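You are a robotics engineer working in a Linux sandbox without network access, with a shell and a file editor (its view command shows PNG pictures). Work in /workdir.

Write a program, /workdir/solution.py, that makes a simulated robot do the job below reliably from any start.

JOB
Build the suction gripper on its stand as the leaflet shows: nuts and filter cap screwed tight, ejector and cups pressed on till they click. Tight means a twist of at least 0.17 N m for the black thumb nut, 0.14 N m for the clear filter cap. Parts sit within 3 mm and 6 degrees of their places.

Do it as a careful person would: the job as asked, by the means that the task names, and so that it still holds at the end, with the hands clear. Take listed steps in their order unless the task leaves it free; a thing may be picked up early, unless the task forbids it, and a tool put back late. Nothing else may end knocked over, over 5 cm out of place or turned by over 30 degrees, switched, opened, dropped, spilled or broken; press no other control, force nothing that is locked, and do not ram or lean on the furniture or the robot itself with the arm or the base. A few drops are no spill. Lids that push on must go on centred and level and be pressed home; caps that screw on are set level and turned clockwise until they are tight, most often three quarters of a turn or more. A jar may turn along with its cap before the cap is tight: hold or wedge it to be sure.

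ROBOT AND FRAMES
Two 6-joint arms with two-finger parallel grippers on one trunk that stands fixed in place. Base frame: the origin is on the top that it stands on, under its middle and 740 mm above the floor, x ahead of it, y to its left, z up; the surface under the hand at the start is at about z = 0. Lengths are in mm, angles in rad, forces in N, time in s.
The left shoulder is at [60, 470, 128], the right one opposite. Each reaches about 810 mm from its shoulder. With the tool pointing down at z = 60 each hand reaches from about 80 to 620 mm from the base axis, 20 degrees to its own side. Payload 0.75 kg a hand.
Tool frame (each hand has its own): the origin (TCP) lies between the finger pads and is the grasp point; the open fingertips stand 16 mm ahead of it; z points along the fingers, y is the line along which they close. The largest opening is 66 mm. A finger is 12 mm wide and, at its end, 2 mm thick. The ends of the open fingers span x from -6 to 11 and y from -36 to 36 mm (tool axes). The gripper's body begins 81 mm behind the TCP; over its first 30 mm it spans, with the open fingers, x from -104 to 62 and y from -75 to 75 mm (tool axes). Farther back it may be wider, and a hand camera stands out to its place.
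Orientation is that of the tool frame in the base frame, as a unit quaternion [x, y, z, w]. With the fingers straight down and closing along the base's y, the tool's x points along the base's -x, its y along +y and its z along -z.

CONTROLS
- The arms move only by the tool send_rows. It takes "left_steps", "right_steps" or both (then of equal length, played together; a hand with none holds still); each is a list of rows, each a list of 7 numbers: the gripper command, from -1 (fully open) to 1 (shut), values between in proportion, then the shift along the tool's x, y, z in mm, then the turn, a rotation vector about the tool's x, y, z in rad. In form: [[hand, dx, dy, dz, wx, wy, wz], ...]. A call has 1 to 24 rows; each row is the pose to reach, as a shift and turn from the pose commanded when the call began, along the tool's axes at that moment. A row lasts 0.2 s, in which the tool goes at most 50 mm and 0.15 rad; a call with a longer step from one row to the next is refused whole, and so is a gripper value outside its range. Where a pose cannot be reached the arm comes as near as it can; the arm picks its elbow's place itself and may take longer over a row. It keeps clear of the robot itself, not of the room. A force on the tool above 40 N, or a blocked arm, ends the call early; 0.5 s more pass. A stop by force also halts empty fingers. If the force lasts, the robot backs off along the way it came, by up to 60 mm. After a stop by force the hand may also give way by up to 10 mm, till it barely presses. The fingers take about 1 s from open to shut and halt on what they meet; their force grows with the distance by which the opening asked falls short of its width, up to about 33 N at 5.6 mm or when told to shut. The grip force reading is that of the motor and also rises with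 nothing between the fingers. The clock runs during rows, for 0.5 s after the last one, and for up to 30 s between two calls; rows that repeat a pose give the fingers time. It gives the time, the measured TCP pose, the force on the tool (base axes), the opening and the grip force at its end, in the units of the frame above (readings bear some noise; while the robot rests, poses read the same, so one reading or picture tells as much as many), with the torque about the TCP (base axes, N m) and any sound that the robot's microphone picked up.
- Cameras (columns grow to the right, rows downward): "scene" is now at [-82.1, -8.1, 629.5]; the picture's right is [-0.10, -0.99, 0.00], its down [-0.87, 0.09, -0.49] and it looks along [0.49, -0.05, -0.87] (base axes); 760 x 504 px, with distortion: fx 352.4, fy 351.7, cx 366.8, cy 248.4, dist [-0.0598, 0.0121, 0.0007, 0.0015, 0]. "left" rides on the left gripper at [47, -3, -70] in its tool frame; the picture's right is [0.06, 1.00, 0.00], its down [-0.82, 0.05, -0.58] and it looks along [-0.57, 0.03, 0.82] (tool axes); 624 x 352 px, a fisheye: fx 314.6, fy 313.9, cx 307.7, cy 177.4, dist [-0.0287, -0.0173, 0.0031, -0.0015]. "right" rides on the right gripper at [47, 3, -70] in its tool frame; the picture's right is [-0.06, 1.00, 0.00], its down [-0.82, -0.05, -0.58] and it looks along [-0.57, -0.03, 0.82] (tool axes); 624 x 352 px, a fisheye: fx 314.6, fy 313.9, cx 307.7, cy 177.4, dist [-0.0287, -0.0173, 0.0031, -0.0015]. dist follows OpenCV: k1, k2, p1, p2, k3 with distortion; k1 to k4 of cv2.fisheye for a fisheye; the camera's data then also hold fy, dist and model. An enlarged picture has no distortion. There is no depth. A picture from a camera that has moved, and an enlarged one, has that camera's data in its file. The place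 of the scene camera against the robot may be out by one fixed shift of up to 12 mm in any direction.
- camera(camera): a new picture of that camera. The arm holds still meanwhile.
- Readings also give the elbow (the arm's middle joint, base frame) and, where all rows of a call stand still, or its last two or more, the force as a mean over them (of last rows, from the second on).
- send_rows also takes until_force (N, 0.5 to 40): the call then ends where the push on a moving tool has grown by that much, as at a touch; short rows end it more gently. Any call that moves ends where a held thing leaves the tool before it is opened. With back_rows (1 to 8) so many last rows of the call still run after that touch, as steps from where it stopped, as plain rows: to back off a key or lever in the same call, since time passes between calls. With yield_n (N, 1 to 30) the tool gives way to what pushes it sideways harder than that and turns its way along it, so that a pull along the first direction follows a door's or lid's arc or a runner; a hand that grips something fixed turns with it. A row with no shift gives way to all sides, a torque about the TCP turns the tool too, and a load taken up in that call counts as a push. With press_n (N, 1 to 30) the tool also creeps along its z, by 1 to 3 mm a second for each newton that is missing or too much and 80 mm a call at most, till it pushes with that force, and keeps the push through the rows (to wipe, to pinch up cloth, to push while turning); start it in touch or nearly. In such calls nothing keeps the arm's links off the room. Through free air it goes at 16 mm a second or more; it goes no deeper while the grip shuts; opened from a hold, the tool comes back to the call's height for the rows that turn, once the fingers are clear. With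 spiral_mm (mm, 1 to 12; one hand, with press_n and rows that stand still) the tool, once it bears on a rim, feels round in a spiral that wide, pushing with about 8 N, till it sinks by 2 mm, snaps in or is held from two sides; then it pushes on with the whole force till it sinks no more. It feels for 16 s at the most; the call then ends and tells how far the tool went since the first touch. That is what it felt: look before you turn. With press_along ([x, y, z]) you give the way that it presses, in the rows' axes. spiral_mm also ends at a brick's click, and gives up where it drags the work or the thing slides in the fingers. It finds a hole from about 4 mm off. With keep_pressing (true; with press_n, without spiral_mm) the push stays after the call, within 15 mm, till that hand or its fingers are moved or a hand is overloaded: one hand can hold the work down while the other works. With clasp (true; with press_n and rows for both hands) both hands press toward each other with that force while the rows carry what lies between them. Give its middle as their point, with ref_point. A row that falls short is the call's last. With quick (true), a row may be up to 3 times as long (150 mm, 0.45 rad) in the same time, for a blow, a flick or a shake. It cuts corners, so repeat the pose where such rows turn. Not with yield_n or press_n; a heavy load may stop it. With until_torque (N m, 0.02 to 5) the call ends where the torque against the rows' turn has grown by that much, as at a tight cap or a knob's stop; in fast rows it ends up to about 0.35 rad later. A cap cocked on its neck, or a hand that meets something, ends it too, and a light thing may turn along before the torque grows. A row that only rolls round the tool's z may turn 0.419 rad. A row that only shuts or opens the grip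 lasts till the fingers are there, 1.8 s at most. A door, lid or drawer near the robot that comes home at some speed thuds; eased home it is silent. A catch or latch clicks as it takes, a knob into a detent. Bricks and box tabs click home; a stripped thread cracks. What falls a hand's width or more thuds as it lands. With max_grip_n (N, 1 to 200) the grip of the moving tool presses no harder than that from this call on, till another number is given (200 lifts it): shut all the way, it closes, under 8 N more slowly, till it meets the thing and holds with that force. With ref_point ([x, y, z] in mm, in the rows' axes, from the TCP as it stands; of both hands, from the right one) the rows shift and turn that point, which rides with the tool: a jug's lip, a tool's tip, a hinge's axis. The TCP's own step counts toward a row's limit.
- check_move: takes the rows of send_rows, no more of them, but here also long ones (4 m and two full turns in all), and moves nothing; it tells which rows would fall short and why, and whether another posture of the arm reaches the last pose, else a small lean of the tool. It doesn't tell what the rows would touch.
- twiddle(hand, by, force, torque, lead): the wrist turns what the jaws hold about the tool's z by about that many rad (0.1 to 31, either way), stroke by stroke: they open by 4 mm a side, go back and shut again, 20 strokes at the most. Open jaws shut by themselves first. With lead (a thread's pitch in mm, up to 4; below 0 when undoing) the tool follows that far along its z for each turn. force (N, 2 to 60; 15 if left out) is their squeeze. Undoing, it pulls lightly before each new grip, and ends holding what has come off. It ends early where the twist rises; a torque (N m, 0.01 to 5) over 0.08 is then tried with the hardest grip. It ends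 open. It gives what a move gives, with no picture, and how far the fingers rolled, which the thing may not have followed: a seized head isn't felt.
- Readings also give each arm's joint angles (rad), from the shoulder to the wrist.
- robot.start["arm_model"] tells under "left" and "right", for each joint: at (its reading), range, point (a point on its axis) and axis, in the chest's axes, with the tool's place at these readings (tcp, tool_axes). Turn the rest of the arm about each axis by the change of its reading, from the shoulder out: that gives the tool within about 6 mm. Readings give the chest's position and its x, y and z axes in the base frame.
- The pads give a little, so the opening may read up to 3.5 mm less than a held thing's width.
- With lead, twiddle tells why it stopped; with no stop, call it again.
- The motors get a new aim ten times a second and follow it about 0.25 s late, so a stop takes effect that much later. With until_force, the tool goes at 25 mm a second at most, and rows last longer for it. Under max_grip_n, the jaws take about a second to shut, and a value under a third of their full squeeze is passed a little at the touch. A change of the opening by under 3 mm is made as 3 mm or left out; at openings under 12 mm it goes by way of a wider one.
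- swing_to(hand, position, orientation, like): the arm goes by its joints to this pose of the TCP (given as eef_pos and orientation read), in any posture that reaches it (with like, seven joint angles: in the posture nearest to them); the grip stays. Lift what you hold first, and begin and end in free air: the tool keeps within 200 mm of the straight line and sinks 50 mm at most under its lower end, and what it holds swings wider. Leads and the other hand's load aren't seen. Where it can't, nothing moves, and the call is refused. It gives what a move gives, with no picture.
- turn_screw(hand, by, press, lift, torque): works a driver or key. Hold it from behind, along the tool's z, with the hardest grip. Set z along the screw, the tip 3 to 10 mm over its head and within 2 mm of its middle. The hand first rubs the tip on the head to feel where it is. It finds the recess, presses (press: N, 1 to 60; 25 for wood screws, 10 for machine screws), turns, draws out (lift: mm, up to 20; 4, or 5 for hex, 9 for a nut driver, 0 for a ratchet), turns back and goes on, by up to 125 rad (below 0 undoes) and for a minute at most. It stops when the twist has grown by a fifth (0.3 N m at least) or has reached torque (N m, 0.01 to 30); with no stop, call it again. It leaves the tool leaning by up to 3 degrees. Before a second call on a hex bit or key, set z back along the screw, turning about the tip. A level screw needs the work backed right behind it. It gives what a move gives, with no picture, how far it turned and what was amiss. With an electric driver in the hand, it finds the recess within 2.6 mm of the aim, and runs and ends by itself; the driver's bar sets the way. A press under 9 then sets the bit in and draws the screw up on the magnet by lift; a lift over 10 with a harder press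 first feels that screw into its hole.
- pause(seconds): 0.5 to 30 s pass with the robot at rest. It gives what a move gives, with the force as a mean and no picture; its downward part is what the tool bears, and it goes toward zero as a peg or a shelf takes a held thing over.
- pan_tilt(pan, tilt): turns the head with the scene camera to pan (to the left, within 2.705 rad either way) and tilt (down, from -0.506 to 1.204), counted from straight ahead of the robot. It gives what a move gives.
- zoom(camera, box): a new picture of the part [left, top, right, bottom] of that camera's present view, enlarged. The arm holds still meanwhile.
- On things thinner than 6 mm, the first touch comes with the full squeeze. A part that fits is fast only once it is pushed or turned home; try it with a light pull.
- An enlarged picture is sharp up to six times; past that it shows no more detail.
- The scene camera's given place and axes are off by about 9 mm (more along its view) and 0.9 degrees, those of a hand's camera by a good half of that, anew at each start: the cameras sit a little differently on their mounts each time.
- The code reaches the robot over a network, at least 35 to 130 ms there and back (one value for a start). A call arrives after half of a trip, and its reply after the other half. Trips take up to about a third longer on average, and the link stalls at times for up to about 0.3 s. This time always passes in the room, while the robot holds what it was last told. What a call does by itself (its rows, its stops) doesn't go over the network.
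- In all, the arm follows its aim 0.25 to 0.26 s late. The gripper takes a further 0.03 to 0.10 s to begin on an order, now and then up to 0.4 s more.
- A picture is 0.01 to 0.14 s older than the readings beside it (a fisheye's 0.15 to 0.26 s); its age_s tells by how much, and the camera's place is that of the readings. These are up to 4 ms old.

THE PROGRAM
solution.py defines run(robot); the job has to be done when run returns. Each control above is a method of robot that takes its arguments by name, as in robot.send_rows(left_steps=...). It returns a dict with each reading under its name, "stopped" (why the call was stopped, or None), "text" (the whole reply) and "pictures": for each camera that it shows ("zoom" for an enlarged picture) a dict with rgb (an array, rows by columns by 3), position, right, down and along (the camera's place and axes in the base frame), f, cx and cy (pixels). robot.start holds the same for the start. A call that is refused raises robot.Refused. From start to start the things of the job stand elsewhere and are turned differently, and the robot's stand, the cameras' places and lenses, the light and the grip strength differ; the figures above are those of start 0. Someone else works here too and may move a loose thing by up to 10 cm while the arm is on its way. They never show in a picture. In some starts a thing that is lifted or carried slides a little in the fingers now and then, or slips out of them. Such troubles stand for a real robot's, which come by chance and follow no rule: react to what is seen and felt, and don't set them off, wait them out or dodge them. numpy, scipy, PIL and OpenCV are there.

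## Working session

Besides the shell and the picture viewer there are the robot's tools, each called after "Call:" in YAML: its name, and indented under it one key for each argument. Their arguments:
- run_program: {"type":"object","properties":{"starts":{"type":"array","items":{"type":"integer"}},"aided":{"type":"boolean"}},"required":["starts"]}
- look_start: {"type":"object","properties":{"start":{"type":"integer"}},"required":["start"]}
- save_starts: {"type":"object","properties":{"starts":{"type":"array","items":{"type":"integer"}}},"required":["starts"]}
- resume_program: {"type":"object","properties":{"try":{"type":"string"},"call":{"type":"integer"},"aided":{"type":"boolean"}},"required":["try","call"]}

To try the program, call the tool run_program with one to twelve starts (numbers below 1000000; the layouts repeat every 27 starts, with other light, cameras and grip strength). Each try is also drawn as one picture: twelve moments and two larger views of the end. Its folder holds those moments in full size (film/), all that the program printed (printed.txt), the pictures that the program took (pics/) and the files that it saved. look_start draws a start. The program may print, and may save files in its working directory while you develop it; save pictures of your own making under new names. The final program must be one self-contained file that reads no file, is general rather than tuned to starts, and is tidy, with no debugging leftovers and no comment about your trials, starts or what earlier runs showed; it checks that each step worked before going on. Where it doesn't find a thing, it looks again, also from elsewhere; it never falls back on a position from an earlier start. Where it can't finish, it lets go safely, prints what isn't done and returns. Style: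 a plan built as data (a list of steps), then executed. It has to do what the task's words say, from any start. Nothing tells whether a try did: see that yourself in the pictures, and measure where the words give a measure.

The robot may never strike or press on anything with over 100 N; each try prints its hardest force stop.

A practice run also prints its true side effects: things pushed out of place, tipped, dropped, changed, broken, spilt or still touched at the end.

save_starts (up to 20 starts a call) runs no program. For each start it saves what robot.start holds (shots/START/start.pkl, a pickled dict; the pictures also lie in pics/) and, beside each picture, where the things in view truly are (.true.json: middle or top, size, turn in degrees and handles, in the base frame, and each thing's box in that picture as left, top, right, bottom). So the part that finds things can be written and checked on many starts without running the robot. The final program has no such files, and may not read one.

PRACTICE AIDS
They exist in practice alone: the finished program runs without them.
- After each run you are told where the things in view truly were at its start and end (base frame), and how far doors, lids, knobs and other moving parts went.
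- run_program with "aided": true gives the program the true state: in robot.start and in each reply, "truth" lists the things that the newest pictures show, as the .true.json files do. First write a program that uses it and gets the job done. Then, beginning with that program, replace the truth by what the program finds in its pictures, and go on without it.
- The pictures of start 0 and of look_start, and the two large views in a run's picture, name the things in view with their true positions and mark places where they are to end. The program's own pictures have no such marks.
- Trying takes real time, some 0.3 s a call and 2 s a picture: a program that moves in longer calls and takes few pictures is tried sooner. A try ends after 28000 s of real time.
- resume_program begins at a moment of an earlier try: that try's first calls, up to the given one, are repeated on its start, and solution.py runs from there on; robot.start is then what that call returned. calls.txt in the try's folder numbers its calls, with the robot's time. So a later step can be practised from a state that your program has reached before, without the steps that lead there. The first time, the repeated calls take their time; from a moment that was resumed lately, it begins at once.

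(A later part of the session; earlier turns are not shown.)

```bash
cd /workdir; ls; ls src tools runs | head -100; wc -l src/*.py; cat src/00_head.py src/10_geometry.py src/20_solids.py
```

```text
exp
pics
runs
shots
solution.py
src
start0
tools
runs:
001_start0
003_start0
004_start0
004_start4
004_start5
005_start0
005_start4
006_start0
007_start0
008_start0
009_start0
010_start0
011_start0
011_start4
011_start9
012_start0
013_start0
013_start1
013_start11
013_start12
013_start13
013_start2
013_start3
013_start4
013_start5
013_start6
013_start8
013_start9

src:
00_head.py
10_geometry.py
20_solids.py
25_drawings.py
30_views.py
35_things.py
40_arm.py
dev.py
kin0.py

tools:
a1.py
a2.py
a3.py
c1.pkl
c1.py
c2.py
f1.py
f2.py
f3.py
g1.py
g2.py
lib.py
m1.py
m2.pkl
m2.py
m3.py
m4.py
m5.py
m6.py
m7.py
m8.py
m9.py
measure.py
mont.py
rec.py
   16 src/00_head.py
   88 src/10_geometry.py
  177 src/20_solids.py
   71 src/25_drawings.py
  247 src/30_views.py
  202 src/35_things.py
  153 src/40_arm.py
   29 src/dev.py
   42 src/kin0.py
 1025 total
"""Builds the suction gripper on its stand, as its leaflet shows.

The head camera surveys the bench and the hand cameras correct the arms' readings. Each part is found by fitting
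its drawing to the pictures, stood up if it lies, measured in the fingers, lined up by sight and then pushed or
screwed home. PLAN, at the end, lists the steps; each is checked before the next one begins.
"""
import functools
import itertools

import cv2
import numpy as np
from scipy.linalg import block_diag
from scipy.spatial import ConvexHull
from scipy.spatial.transform import Rotation

DEGREE = np.pi / 180
# ---------------------------------------------------------------- rigid motions

UP = np.array([0.0, 0.0, 1.0])


def rot(vector):
    return cv2.Rodrigues(np.asarray(vector, float))[0]


def rot_x(angle):
    return rot([angle, 0.0, 0.0])


def rot_y(angle):
    return rot([0.0, angle, 0.0])


def rot_z(angle):
    return rot([0.0, 0.0, angle])


def turn_of(matrix):
    return Rotation.from_matrix(matrix[:3, :3]).as_rotvec()


def frame(turn=None, place=(0.0, 0.0, 0.0)):
    pose = np.eye(4)
    if turn is not None:
        pose[:3, :3] = turn
    pose[:3, 3] = place
    return pose


def shift(x=0.0, y=0.0, z=0.0):
    return frame(None, (x, y, z))


def inverse(pose):
    return frame(pose[:3, :3].T, -pose[:3, :3].T @ pose[:3, 3])


def apply(pose, points):
    return np.asarray(points, float) @ pose[:3, :3].T + pose[:3, 3]


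def nudged(pose, step):
    """The pose after a small shift and turn along its own axes."""
    return pose @ frame(rot(step[3:]), step[:3])


def offset(pose, origin):
    """Shift and turn from origin to pose, along the axes of origin."""
    relative = inverse(origin) @ pose
    return np.r_[relative[:3, 3], turn_of(relative)]


def gap(pose, origin):
    """Shift and turn from origin to pose, along the base's axes."""
    return np.r_[pose[:3, 3] - origin[:3, 3], turn_of(pose[:3, :3] @ origin[:3, :3].T)]


def unit(vectors):
    vectors = np.asarray(vectors, float)
    return vectors / np.maximum(np.linalg.norm(vectors, axis=-1, keepdims=True), 1e-9)


def norm(vector):
    return float(np.linalg.norm(vector))


def wrap(angle):
    return (angle + np.pi) % (2 * np.pi) - np.pi


def angle_between(a, b):
    return float(np.arccos(np.clip(unit(a) @ unit(b), -1, 1)))


def swing(a, b):
    """The shortest turn that takes direction a to direction b."""
    axis = np.cross(a, b)
    if norm(axis) < 1e-9:
        axis = np.cross(a, [0.6, 0.8, 0.01])
    return rot(unit(axis) * angle_between(a, b))


def heading(vector):
    return float(np.arctan2(vector[1], vector[0]))
# ---------------------------------------------------------------- solids and their edges

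PAINTS = ("plain", "red", "yellow", "blue", "pink", "dark", "light", "grey")


class Prism:
    """A convex solid, given by its corners."""

    def __init__(self, corners, paint="plain"):
        self.paint = PAINTS.index(paint)
        self.corners = np.array(corners, float)
        hull = ConvexHull(self.corners)
        planes = hull.equations
        self.planes = planes[np.unique(planes.round(3), axis=0, return_index=True)[1]]
        self.faces, self.lines = self.corners[hull.simplices], []
        for face, neighbours in enumerate(hull.neighbors):
            for other in neighbours[neighbours > face]:
                if planes[face, :3] @ planes[other, :3] < 0.97:
                    a, b = np.intersect1d(hull.simplices[face], hull.simplices[other])
                    self.lines.append((self.corners[a], self.corners[b], planes[face], planes[other]))

    def edges(self, eye, step):
        for a, b, one, other in self.lines:
            facing = [plane[:3] @ eye + plane[3] > 0 for plane in (one, other)]
            if any(facing):
                yield line_edge(a, b, unit(one[:3] + other[:3]), step, 0 if all(facing) else self.paint)

    def hides(self, points, rays):
        height = points @ self.planes[:, :3].T + self.planes[:, 3]
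        rate = rays @ self.planes[:, :3].T
        cut = -height / np.where(np.abs(rate) < 1e-9, 1e-9, rate)
        enter = np.where(rate <= -1e-9, cut, 0).max(1)
        return np.maximum(enter, 0) < np.where(rate > -1e-9, cut, 1).min(1)

    def skin(self, step):
        patches = []
        for face in self.faces:
            sides = np.linalg.norm(np.roll(face, 1, 0) - np.roll(face, -1, 0), axis=1)
            corner, a, b = np.roll(face, -sides.argmax(), 0)
            u, v = np.meshgrid(*[np.linspace(0, 1, int(norm(end - corner) / step) + 2) for end in (a, b)])
            inside = u + v < 1.001
            patches.append(corner + np.outer(u[inside], a - corner) + np.outer(v[inside], b - corner))
        return np.unique(np.vstack(patches).round(2), axis=0)


def block(x, y, z, paint="plain"):
    return Prism([(a, b, c) for a in x for b in y for c in z], paint)


class Lathe:
    """A solid of revolution about an upright axis; its outline is a rising list of (radius, height)."""

    def __init__(self, outline, paint="plain", at=(0.0, 0.0)):
        self.paint = PAINTS.index(paint)
        self.outline = np.array(outline, float)
        self.at = np.r_[at, 0.0]
        low, high = self.outline[:-1], self.outline[1:]
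        rising = high[:, 1] - low[:, 1] > 1e-3
        self.low, self.high = low[rising], high[rising]
        self.slope = (self.high[:, 0] - self.low[:, 0]) / (self.high[:, 1] - self.low[:, 1])
        along = unit(high - low)
        self.normals = np.vstack([[0, -1], np.c_[along[:, 1], -along[:, 0]], [0, 1]])

    def edges(self, eye, step):
        eye = eye - self.at
        for (radius, z), below, above in zip(self.outline, self.normals, self.normals[1:]):
            if below @ above < 0.9:
                points, tangents, radial = circle(radius, z, step)
                sight = eye - points
                facing = [(radial * sight).sum(1) * n[0] + sight[:, 2] * n[1] > 0 for n in (below, above)]
                out = unit(below + above)
                seen = facing[0] | facing[1]
                paint = np.where(facing[0] & facing[1], 0, self.paint)
                yield points[seen] + self.at, tangents[seen], (radial * out[0] + UP * out[1])[seen], paint[seen]
        away, bearing = max(np.hypot(eye[0], eye[1]), 1e-6), heading(eye)
        for low, high, slope in zip(self.low, self.high, self.slope):
            cosine = (low[0] + slope * (eye[2] - low[1])) / away
            if abs(cosine) < 1:
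                for side in (-1, 1):
                    angle = bearing + side * np.arccos(cosine)
                    radial = np.array([np.cos(angle), np.sin(angle), 0.0])
                    a, b = (self.at + radial * r + UP * z for r, z in (low, high))
                    yield line_edge(a, b, unit(radial - UP * slope), step, self.paint)

    def hides(self, points, rays):
        points = points - self.at
        climb = np.where(np.abs(rays[:, 2:]) < 1e-6, 1e-6, rays[:, 2:])
        a, b = (self.low[:, 1] - points[:, 2:]) / climb, (self.high[:, 1] - points[:, 2:]) / climb
        first, last = np.maximum(np.minimum(a, b), 0), np.minimum(np.maximum(a, b), 1)
        radius, growth = self.low[:, 0] + self.slope * (points[:, 2:] - self.low[:, 1]), self.slope * climb
        square = (rays[:, :2] ** 2).sum(1)[:, None] - growth ** 2
        linear = (rays[:, :2] * points[:, :2]).sum(1)[:, None] - radius * growth
        fixed = (points[:, :2] ** 2).sum(1)[:, None] - radius ** 2
        nearest = np.clip(-linear / np.maximum(square, 1e-9), first, last)
        least = np.min([square * t * t + 2 * linear * t + fixed for t in (first, last, nearest)], 0)
        return ((least < 0) & (first < last)).any(1)

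    def skin(self, step):
        rings = []
        closed = np.vstack([[0.5, self.outline[0, 1]], self.outline, [0.5, self.outline[-1, 1]]])
        for a, b in zip(closed, closed[1:]):
            for share in np.linspace(0, 1, int(norm(b - a) / step) + 1, endpoint=False):
                rings.append(circle(*(a + share * (b - a)), step)[0])
        return np.vstack(rings) + self.at


class Opening:
    """The rim of a round hole or a square pocket in a level face."""

    def __init__(self, at, size, paint="plain", facing=1):
        self.at, self.size, self.paint, self.facing = np.array(at, float), size, PAINTS.index(paint), facing

    def edges(self, eye, step):
        if (eye[2] - self.at[2]) * self.facing < 0.15 * norm(eye - self.at):
            return
        lift = UP * self.facing * 0.3
        if np.isscalar(self.size):
            points, tangents, radial = circle(self.size, 0.0, step / 1.5)
            yield points + self.at, tangents, unit(lift - radial), np.full(len(points), self.paint)
        else:
            corners = np.array([[1, 1, 0], [-1, 1, 0], [-1, -1, 0], [1, -1, 0]]) * np.r_[self.size, 0]
            for a, b in zip(corners, np.roll(corners, -1, 0)):
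                yield line_edge(a + self.at, b + self.at, unit(lift - unit(a + b)), step, self.paint)


def circle(radius, z, step):
    angles = np.linspace(0, 2 * np.pi, max(8, int(2 * np.pi * radius / step)), endpoint=False)
    radial = np.c_[np.cos(angles), np.sin(angles), np.zeros(len(angles))]
    return radial * radius + UP * z, np.c_[-radial[:, 1], radial[:, 0], radial[:, 2]], radial


def line_edge(a, b, out, step, paint):
    count = max(1, int(norm(b - a) / step))
    shares = (np.arange(count)[:, None] + 0.5) / count
    return a + shares * (b - a), np.tile(unit(b - a), (count, 1)), np.tile(out, (count, 1)), np.full(count, paint)


class Shape:
    """A rigid thing made of solids and openings; its rough solids take up room, but their edges aren't sought."""

    def __init__(self, *pieces, rough=(), spacing=2.5):
        self.pieces = pieces
        self.solids = [piece for piece in (*pieces, *rough) if not isinstance(piece, Opening)]
        self.skin = np.vstack([solid.skin(spacing) for solid in self.solids])
        self.dots = np.vstack([solid.skin(2.5 * spacing) for solid in self.solids])
        self.low, self.high = self.skin.min(0), self.skin.max(0)
        self.middle = (self.low + self.high) / 2
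        self.radius = float(np.linalg.norm(self.skin - self.middle, axis=1).max())

    def edges(self, eye, step):
        """Points, tangents, outward directions and paints of the edges that face the eye."""
        found = [edge for piece in self.pieces for edge in piece.edges(eye, step)]
        return [np.concatenate(column) for column in zip(*found)]

    def hides(self, points, eye):
        rays = eye - points
        share = np.clip(((self.middle - points) * rays).sum(1) / (rays ** 2).sum(1), 0, 1)
        near = np.linalg.norm(points + share[:, None] * rays - self.middle, axis=1) < self.radius + 1
        hidden = np.zeros(len(points), bool)
        if near.any():
            hidden[near] = np.any([solid.hides(points[near], rays[near]) for solid in self.solids], 0)
        return hidden


class Body:
    """A shape at a pose."""

    def __init__(self, shape, pose):
        self.shape, self.pose = shape, pose

    @property
    def middle(self):
        return apply(self.pose, self.shape.middle)

    @property
    def skin(self):
        return apply(self.pose, self.shape.skin)
```

```bash
cd /workdir; cat src/25_drawings.py src/30_views.py
```

```text
# ---------------------------------------------------------------- drawings (mm; z is up as built)

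PIN_PLACES = ((-43.0, 0.0), (81.0, -20.0))
STUD_PLACES = ((-104.0, 0.0), (18.0, 0.0))
PLUNGER_PLACES = ((-68.0, 16.0), (-18.0, 16.0), (-68.0, -16.0), (-18.0, -16.0))
BOSS_PLACE, POCKET_PLACE = (101.0, 0.0), (59.0, 5.0)
STAND_TOP = 28.0

STAND = Shape(
    block((-108, 107), (-45, 45), (0, 10.6), "grey"),
    block((-93, -23), (-24, 24), (10.6, 27), "light"),
    block((47, 97), (-27, 24), (10.6, 27), "light"),
    block((-130.6, 130.2), (-13, 13), (0, 2.3), "grey"),
    *[Lathe([(3, 27), (3, 40.2), (1.3, 43)], at=place) for place in PIN_PLACES])
MANIFOLD = Shape(
    block((-121, 121), (-28, 28), (0, 20), "blue"),
    Lathe([(12, 20), (12, 27), (11, 28), (3, 28), (3, 37.5), (1.6, 40)], at=BOSS_PLACE),
    *[Lathe([(7, 20), (7, 23), (3, 23), (3, 44), (2, 46)], at=place) for place in STUD_PLACES],
    *[Opening((*place, 20), 5.35) for place in PLUNGER_PLACES],
    *[Opening((*place, 20), 3.5) for place in PIN_PLACES],
    Opening((*POCKET_PLACE, 20), (5.4, 12.4)))
KEEPER = Shape(
    block((-74, 74), (-26, 26), (0, 8), "light"),
    *[Opening((x, y, 8), 5.5) for x in (-25, 25) for y in (-16, 16)],
    *[Opening((x, 0, 8), 3.5) for x in (-61, 61)])
KEEPER_REST = Shape(block((-60, 60), (-17, 17), (0, 12), "pink"))
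LONG_TRAY = Shape(
    block((-120, 120), (-30, 30), (0, 14), "pink"),
    Opening((-2, 0, 14), 8.0), Opening((100, 5, 14), (6.0, 13.0)))
WIDE_TRAY = Shape(
    block((-95, 95), (-45, 45), (0, 18), "pink"),
    *[Opening((x, y, 18), radius) for x in (-69, -23, 23, 69) for y, radius in ((24, 8.0), (-24, 5.7))])
PLUNGER = Shape(
    Lathe([(4.2, 0), (5, 1), (5, 12), (8, 12), (8, 15), (5, 15), (5, 29)], "yellow"),
    Lathe([(4.8, 29), (4.8, 42)]),
    Lathe([(5, 42), (5, 44.5), (3, 46), (3, 52.7), (1.6, 55)], "yellow"))
NUT = Shape(Lathe([(7, 0), (7, 5), (11.7, 5), (11.7, 15)], "dark"),
            Opening((0, 0, 15), 4.0), Opening((0, 0, 0), 4.0, facing=-1))
FILTER = Shape(Lathe([(7, 0), (7, 22)], "light"), Opening((0, 0, 22), 3.5), Opening((0, 0, 0), 3.5, facing=-1))
CAP = Shape(Lathe([(16.2, 0), (16.2, 12)], "dark"), Lathe([(15.3, 12), (15.3, 36)], "grey"),
            Opening((0, 0, 0), 12.5, facing=-1))
CUP = Shape(Lathe([(7, 0), (7, 11), (10.5, 14), (8.1, 17), (10.5, 20), (8.1, 22.5), (11, 27)], "red"),
            Opening((0, 0, 0), 3.2, facing=-1))
EJECTOR = Shape(
    block((-9, 9), (-20, 20), (8, 37), "grey"), block((-5, 5), (-7, 17), (0, 8), "dark"),
    Lathe([(6.9, 37), (6.9, 55.5)], "yellow", at=(0, 9.7)),
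    Lathe([(5.2, 37), (5.2, 44), (4.3, 44), (4.3, 53)], at=(0, -10.7)),
    Lathe([(4.6, 53), (4.6, 56)], "blue", at=(0, -10.7)))
LEAFLET = Shape(Prism([(x, y, z) for x in (-210, 210) for y, z in ((0, 0), (146, 265), (193, 0))], "light"), spacing=3)
ARM_BASE = Shape(
    Prism([(a * x, b * y, z) for x, y in ((101.6, 42.1), (42.1, 101.6))
           for a in (-1, 1) for b in (-1, 1) for z in (0, 7.5)], "dark"),
    block((-140, -60), (-55.3, 55.3), (0, 7.5), "dark"),
    rough=[Lathe([(68, 7), (68, 128)]), block((-200, -62), (-47, 47), (0, 70))], spacing=3)
MAST = Shape(
    Lathe([(54, 0), (54, 12)], at=(4, 0)), block((-42, 46), (-42, 42), (0, 70)),
    Prism([(x, y, z) for x, z in ((-40, 70), (30, 70), (-125, 420), (-60, 420)) for y in (-24, 24)]), spacing=3)


@functools.cache
def hand_shape(opening):
    """A hand in its tool frame, with its fingers so many mm apart."""
    blade = [(x, y, z) for z, xs, ys in ((16, (-1.6, 8.5), (0, 1.5)), (-25, (-16.5, 16.5), (4.3, 19.3)))
             for x in xs for y in ys]
    root = [(x, y, z) for z, half, outer in ((-24, 16.5, 20), (-38, 24, 29), (-81, 30, 29))
            for x in (-half, half) for y in (4.5, outer)]
    blades, roots = ([Prism([(x, side * (y + opening / 2), z) for x, y, z in corners], "dark") for side in (-1, 1)]
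                     for corners in (blade, root))
    spur = Prism([(x, y, z) for x, z in ((-102, -96), (-64, -114), (-73, -134), (-111, -117)) for y in (-21, 21)])
    palm = [block((-28, 28), (-62, 62), (-105, -81)), block((-32, 32), (-32, 32), (-200, -105)), spur]
    return Shape(*blades, rough=[*roots, *palm], spacing=12)
# ---------------------------------------------------------------- pictures and model fitting

BENCH_COLOUR = np.array([135.0, 152.0, 141.0])
FAINTEST_EDGE = 0.09
DRAWS = np.vstack([np.zeros(6), np.random.default_rng(0).normal(size=(3000, 6))])


def neutral(warm, cool):
    return [(0.055 + 0.6 * warm + 0.4 * cool) / 0.06, (0.13 - warm) / 0.1, (cool + 0.2) / 0.1, (0.25 - cool) / 0.1]


# Each test takes log(red / green), log(blue / green) and the log of the brightness against the bench's.
PAINT_TESTS = {
    "red": lambda warm, cool, level: [(warm - 2 * cool - 0.6) / 0.35, (warm - 0.42) / 0.2],
    "yellow": lambda warm, cool, level: [(-0.33 - cool) / 0.25, (0.45 - warm) / 0.2, (warm + 0.08) / 0.1],
    "blue": lambda warm, cool, level: [(cool - warm - 0.4) / 0.3],
    "pink": lambda warm, cool, level: [(warm - 0.12) / 0.12, (cool + 0.02) / 0.06, (0.65 - warm) / 0.2],
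    "dark": lambda warm, cool, level: [(-0.66 - level) / 0.4, (0.2 - np.abs(warm)) / 0.15, (0.2 - np.abs(cool)) / 0.15],
    "light": lambda warm, cool, level: [(level + 0.2) / 0.3, *neutral(warm, cool)],
    "grey": lambda warm, cool, level: neutral(warm, cool),
    "bench": lambda warm, cool, level: [-neutral(warm, cool)[0], (0.08 - cool) / 0.1, (cool + 0.3) / 0.1],
}


class View:
    """An enlarged (pinhole) picture, with the pose of its camera in the base frame."""

    def __init__(self, picture, pose, balance=(1.0, 1.0, 1.0), covers=()):
        self.rgb = picture["rgb"].astype(np.float32) * np.float32(balance)
        self.f, self.centre = picture["f"], np.array([picture["cx"], picture["cy"]])
        self.size = np.array(self.rgb.shape[1::-1])
        self.pose, self.covers = pose, list(covers)
        self.tone = cv2.GaussianBlur(np.sqrt(self.rgb + 4), (0, 0), 0.8)
        self.maps = {}

    def project(self, points):
        local = apply(inverse(self.pose), points)
        return local[..., :2] / np.maximum(local[..., 2:], 1e-3) * self.f + self.centre

    def rays(self, pixels):
        flat = (np.asarray(pixels, float) - self.centre) / self.f
        return np.concatenate([flat, np.ones_like(flat[..., :1])], -1) @ self.pose[:3, :3].T

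    def on_level(self, pixels, z):
        rays = self.rays(pixels)
        return self.pose[:3, 3] + rays * (z - self.pose[2, 3]) / np.minimum(rays[..., 2:], -1e-3)

    def scale(self, point):
        """Pixels per mm at this point."""
        return self.f / max(apply(inverse(self.pose), point)[2], 20.0)

    def holds(self, pixels, margin=3):
        return ((pixels > margin) & (pixels < self.size - 1 - margin)).all(-1)

    def behind(self, points, body, depth=0.0):
        """Which points the body hides, if they lay deeper by so much along their lines of sight."""
        back, eye = inverse(body.pose), self.pose[:3, 3]
        return body.shape.hides(apply(back, points + depth * unit(points - eye)), apply(back, eye))

    def paint(self, name):
        """How much each pixel looks like this paint, from 0 to 1."""
        if "colour" not in self.maps:
            r, g, b = cv2.split(np.log(cv2.GaussianBlur(self.rgb, (0, 0), 1.0) + 6))
            self.maps["colour"] = r - g, b - g, (r + g + b) / 3 - np.log(BENCH_COLOUR.mean() + 6)
        if name not in self.maps:
            self.maps[name] = np.clip(np.minimum.reduce(PAINT_TESTS[name](*self.maps["colour"])) + 0.5, 0, 1)
        return self.maps[name]

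    def grain(self, blur):
        """The direction (as a doubled angle) and clarity of the edges round each pixel."""
        blur = 1.5 ** round(np.log(max(blur, 1)) / np.log(1.5))
        if "grain" not in self.maps:
            gx, gy = (cv2.Sobel(self.tone, cv2.CV_32F, a, 1 - a, scale=1 / 8) for a in (1, 0))
            xx, yy, xy = (cv2.transform(a * b, np.ones((1, 3))) for a, b in ((gx, gx), (gy, gy), (gx, gy)))
            self.maps["grain"] = np.dstack([xx - yy, 2 * xy]) / (xx + yy + 0.15 ** 2)[..., None]
        if blur not in self.maps:
            self.maps[blur] = cv2.GaussianBlur(self.maps["grain"], (0, 0), blur) * max(1, blur / 2)
        return self.maps[blur]

    def edges(self, body, others=(), step=6.0):
        """The body's edges that this view should show: local points, pixels, outward normals, paints."""
        local_eye = apply(inverse(body.pose), self.pose[:3, 3])
        spacing = max(step / self.scale(body.middle), body.shape.radius / 90)
        points, tangents, outs, paints = body.shape.edges(local_eye, spacing)
        world = apply(body.pose, points)
        pixels = self.project(world)
        keep = np.flatnonzero(self.holds(pixels))
        keep = keep[~body.shape.hides((points + 0.25 * outs)[keep], local_eye)]
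        lifted = apply(body.pose, points + 0.25 * outs)
        for other in (*others, *self.covers):
            if other is not body and len(keep):
                keep = keep[~self.behind(lifted[keep], other)]
        along = self.project(world[keep] + 0.1 * tangents[keep] @ body.pose[:3, :3].T) - pixels[keep]
        normals = unit(along[:, ::-1] * [1, -1])
        outward = ((self.project(lifted[keep]) - pixels[keep]) * normals).sum(1)
        return points[keep], pixels[keep], normals * np.where(outward < 0, -1, 1)[:, None], paints[keep]

    def sample(self, image, pixels):
        return cv2.remap(image, pixels.astype(np.float32), None, cv2.INTER_LINEAR, borderMode=cv2.BORDER_REPLICATE)

    def steps_across(self, pixels, normals, reach):
        """The three clearest steps in tone along each normal: their offsets and strengths."""
        offsets = np.arange(-reach - 2, reach + 3.0)
        line = pixels[:, None] + offsets[:, None] * normals[:, None]
        aside = (normals[:, ::-1] * [1, -1])[:, None] * 1.3
        tones = sum(self.sample(self.tone, line + k * aside) for k in (-1, 0, 1)) / 3
        slope = np.linalg.norm(tones[:, 2:] - tones[:, :-2], axis=2) / 2
        before, middle, after = slope[:, :-2], slope[:, 1:-1], slope[:, 2:]
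        peaks = np.where((middle >= before) & (middle > after), middle, 0)
        place = offsets[2:-2] + 0.5 * (before - after) / np.minimum(before - 2 * middle + after, -1e-6)
        best = np.argsort(-peaks, 1)[:, :3]
        strength = np.take_along_axis(peaks, best, 1)
        strength[(strength < FAINTEST_EDGE) | (strength < 0.25 * strength[:, :1])] = 0
        return np.take_along_axis(place, best, 1), strength


def stiffness(spread):
    """Information matrix of independent spreads (mm, mm, mm, degrees, degrees, degrees)."""
    return np.diag(1 / (np.array(spread, float) * [1, 1, 1, DEGREE, DEGREE, DEGREE]) ** 2)


def fit(views, bodies, free, others=(), reaches=(10, 5, 3), anchors=None):
    """Move the free bodies and views until the bodies' edges lie on the edges in the pictures.

    free maps a body or view to the information matrix, along its own axes, that ties it to its anchor, or else
    to its present pose. Returns the joint information matrix.
    """
    movers = list(free)
    anchors = [(anchors or {}).get(mover, mover.pose) for mover in movers]
    prior = block_diag(*free.values())
    information = prior
    for reach in reaches:
        marks = []
        for view in views:
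            for body in bodies:
                points, pixels, normals, _ = view.edges(body, (*bodies, *others))
                if len(points):
                    places, strengths = view.steps_across(pixels, normals, reach)
                    levels = (pixels * normals).sum(1)[:, None] + places
                    marks.append((view, body, points, normals, levels, strengths))
        for width in np.geomspace(reach * 1.3, max(reach * 0.45, 1.4), 5):
            information = prior.copy()
            pull = prior @ np.concatenate([offset(m.pose, a) for m, a in zip(movers, anchors)])
            for view, body, points, normals, levels, strengths in marks:
                relative = inverse(view.pose) @ body.pose
                local = apply(relative, points)
                flat = local[:, :2] / local[:, 2:]
                misses = ((flat * view.f + view.centre) * normals).sum(1)[:, None] - levels
                trust = np.clip(1 - (misses / width) ** 2, 0, 1) ** 2 * np.minimum(strengths / 0.35, 1)
                pick = trust.argmax(1)[:, None]
                miss, weight = (np.take_along_axis(v, pick, 1)[:, 0] for v in (misses, trust))
                slope = np.c_[normals, -(normals * flat).sum(1)] * view.f / local[:, 2:]
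                rows = np.zeros((len(points), 6 * len(movers)))
                if body in free:
                    own, k = slope @ relative[:3, :3], 6 * movers.index(body)
                    rows[:, k:k + 6] = np.c_[own, np.cross(points, own)]
                if view in free:
                    k = 6 * movers.index(view)
                    rows[:, k:k + 6] = -np.c_[slope, np.cross(local, slope)]
                weight = weight / (0.35 * width) ** 2 * min(1, 80 / max(weight.sum(), 1))
                information += rows.T @ (rows * weight[:, None])
                pull += rows.T @ (miss * weight)
            step = -np.linalg.solve(information, pull)
            for k, mover in enumerate(movers):
                mover.pose = nudged(mover.pose, step[6 * k:6 * k + 6])
    return information


def camera_pose(picture):
    axes = np.c_[picture["right"], picture["down"], picture["along"]]
    return frame(Rotation.from_matrix(axes).as_matrix(), picture["position"])


def stitched(pictures):
    """One picture made of enlargements from a camera that stood still."""
    f = np.mean([picture["f"] for picture in pictures])
    spans = np.array([(np.array([(0, 0), p["rgb"].shape[1::-1]]) - [p["cx"], p["cy"]]) * f / p["f"] for p in pictures])
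    low = spans[:, 0].min(0)
    width, height = (spans[:, 1].max(0) - low).astype(int)
    canvas = np.zeros((height, width, 3), np.uint8)
    for picture, (corner, _) in zip(pictures, spans):
        placing = np.c_[np.eye(2) * f / picture["f"], corner - low]
        cv2.warpAffine(picture["rgb"], placing, (width, height), canvas, cv2.INTER_LINEAR, cv2.BORDER_TRANSPARENT)
    return dict(pictures[0], rgb=canvas, f=f, cx=-low[0], cy=-low[1])


def agreement(view, bodies, moves, blur, others=()):
    """For each rigid move of the bodies, how well their edges and paints agree with the picture (1 is perfect)."""
    marks = [view.edges(body, (*bodies, *others)) for body in bodies]
    points = np.vstack([apply(body.pose, mark[0]) for body, mark in zip(bodies, marks)])
    normals, paints = (np.concatenate([mark[k] for mark in marks]) for k in (2, 3))
    if len(points) < 4:
        return np.zeros(len(moves))
    seen = (inverse(view.pose) @ moves).astype(np.float32)
    local = points.astype(np.float32) @ seen[:, :3, :3].transpose(0, 2, 1) + seen[:, None, :3, 3]
    pixels = local[..., :2] / np.maximum(local[..., 2:], 1) * np.float32(view.f) + view.centre.astype(np.float32)
    weights = np.c_[normals[:, 0] ** 2 - normals[:, 1] ** 2, 2 * normals[:, 0] * normals[:, 1]].astype(np.float32)
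    lines = (np.einsum("mpk,pk->mp", view.sample(view.grain(blur), pixels), weights) * view.holds(pixels)).sum(1)
    contrast = 0
    for paint in set(paints) - {0}:
        edge, out = pixels[:, paints == paint], normals[paints == paint].astype(np.float32) * (1.5 + blur)
        inside, outside = (view.sample(view.paint(PAINTS[paint]), edge + way * out) for way in (-1, 1))
        contrast = contrast + (inside - 0.7 * outside).sum(1)
    return 0.6 * lines / (len(points) + 6) + 0.5 * contrast / ((paints > 0).sum() + 4)


def shifts(reach, step):
    """Moves that cover a level disc."""
    marks = np.arange(-round(reach / step), round(reach / step) + 1) * step
    return np.array([shift(x, y) for x in marks for y in marks if np.hypot(x, y) <= reach + step / 2])


def tied(body, spread, axes=np.eye(3)):
    """The information matrix for a body whose middle may shift and turn by these spreads along the given axes."""
    turn = axes.T @ body.pose[:3, :3]
    lever = np.cross(np.eye(3), body.shape.middle).T
    motion = np.block([[turn, turn @ lever], [0 * turn, turn]])
    return motion.T @ stiffness(spread) @ motion


def locate(view, bodies, mover, information, others=(), loose=()):
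    """Find the pose of the mover, which is the view or the one body, within the spread that its information allows.

    Loose bodies may give a little meanwhile. Returns the bodies' agreement there, and the information then.
    """
    start, root = mover.pose, np.linalg.cholesky(np.linalg.inv(information))
    middles = np.array([body.middle for body in bodies])
    depth = max(np.linalg.norm(middles - view.pose[:3, 3], axis=1).min(), 80)
    lever = depth if mover is view else mover.shape.radius
    spread = np.linalg.norm(root * np.repeat([1, lever], 3)[:, None]) * view.f / depth / 1.5
    best, share = np.zeros(6), 1.3
    while share * spread > 2.5:
        draws = best + share * DRAWS[:3000 if share > 1 and spread > 10 else 900]
        steps = draws @ root.T
        nudges = np.tile(np.eye(4), (len(steps), 1, 1))
        nudges[:, :3, :3], nudges[:, :3, 3] = Rotation.from_rotvec(steps[:, 3:]).as_matrix(), steps[:, :3]
        moves = mover.pose @ np.linalg.inv(start @ nudges) if mover is view else start @ nudges @ inverse(mover.pose)
        scores = agreement(view, bodies, moves, np.clip(share * spread / 4, 1.5, 8), others)
        choice = (scores - 0.003 * (draws ** 2).sum(1)).argmax()
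        best, mover.pose, share = draws[choice], start @ nudges[choice], share * 0.42
    kept = {body: body.pose for body in loose}
    free = {mover: information} | {body: tied(body, (0.8, 0.8, 0.2, 0.05, 0.05, 0.25)) for body in loose}
    known = fit([view], bodies, free, others, (6, 4, 2), {mover: start})
    result = float(agreement(view, bodies, np.eye(4)[None], 1.5, others)[0])
    for body, pose in kept.items():
        body.pose = pose
    return result, np.linalg.inv(np.linalg.inv(known)[:6, :6])
```

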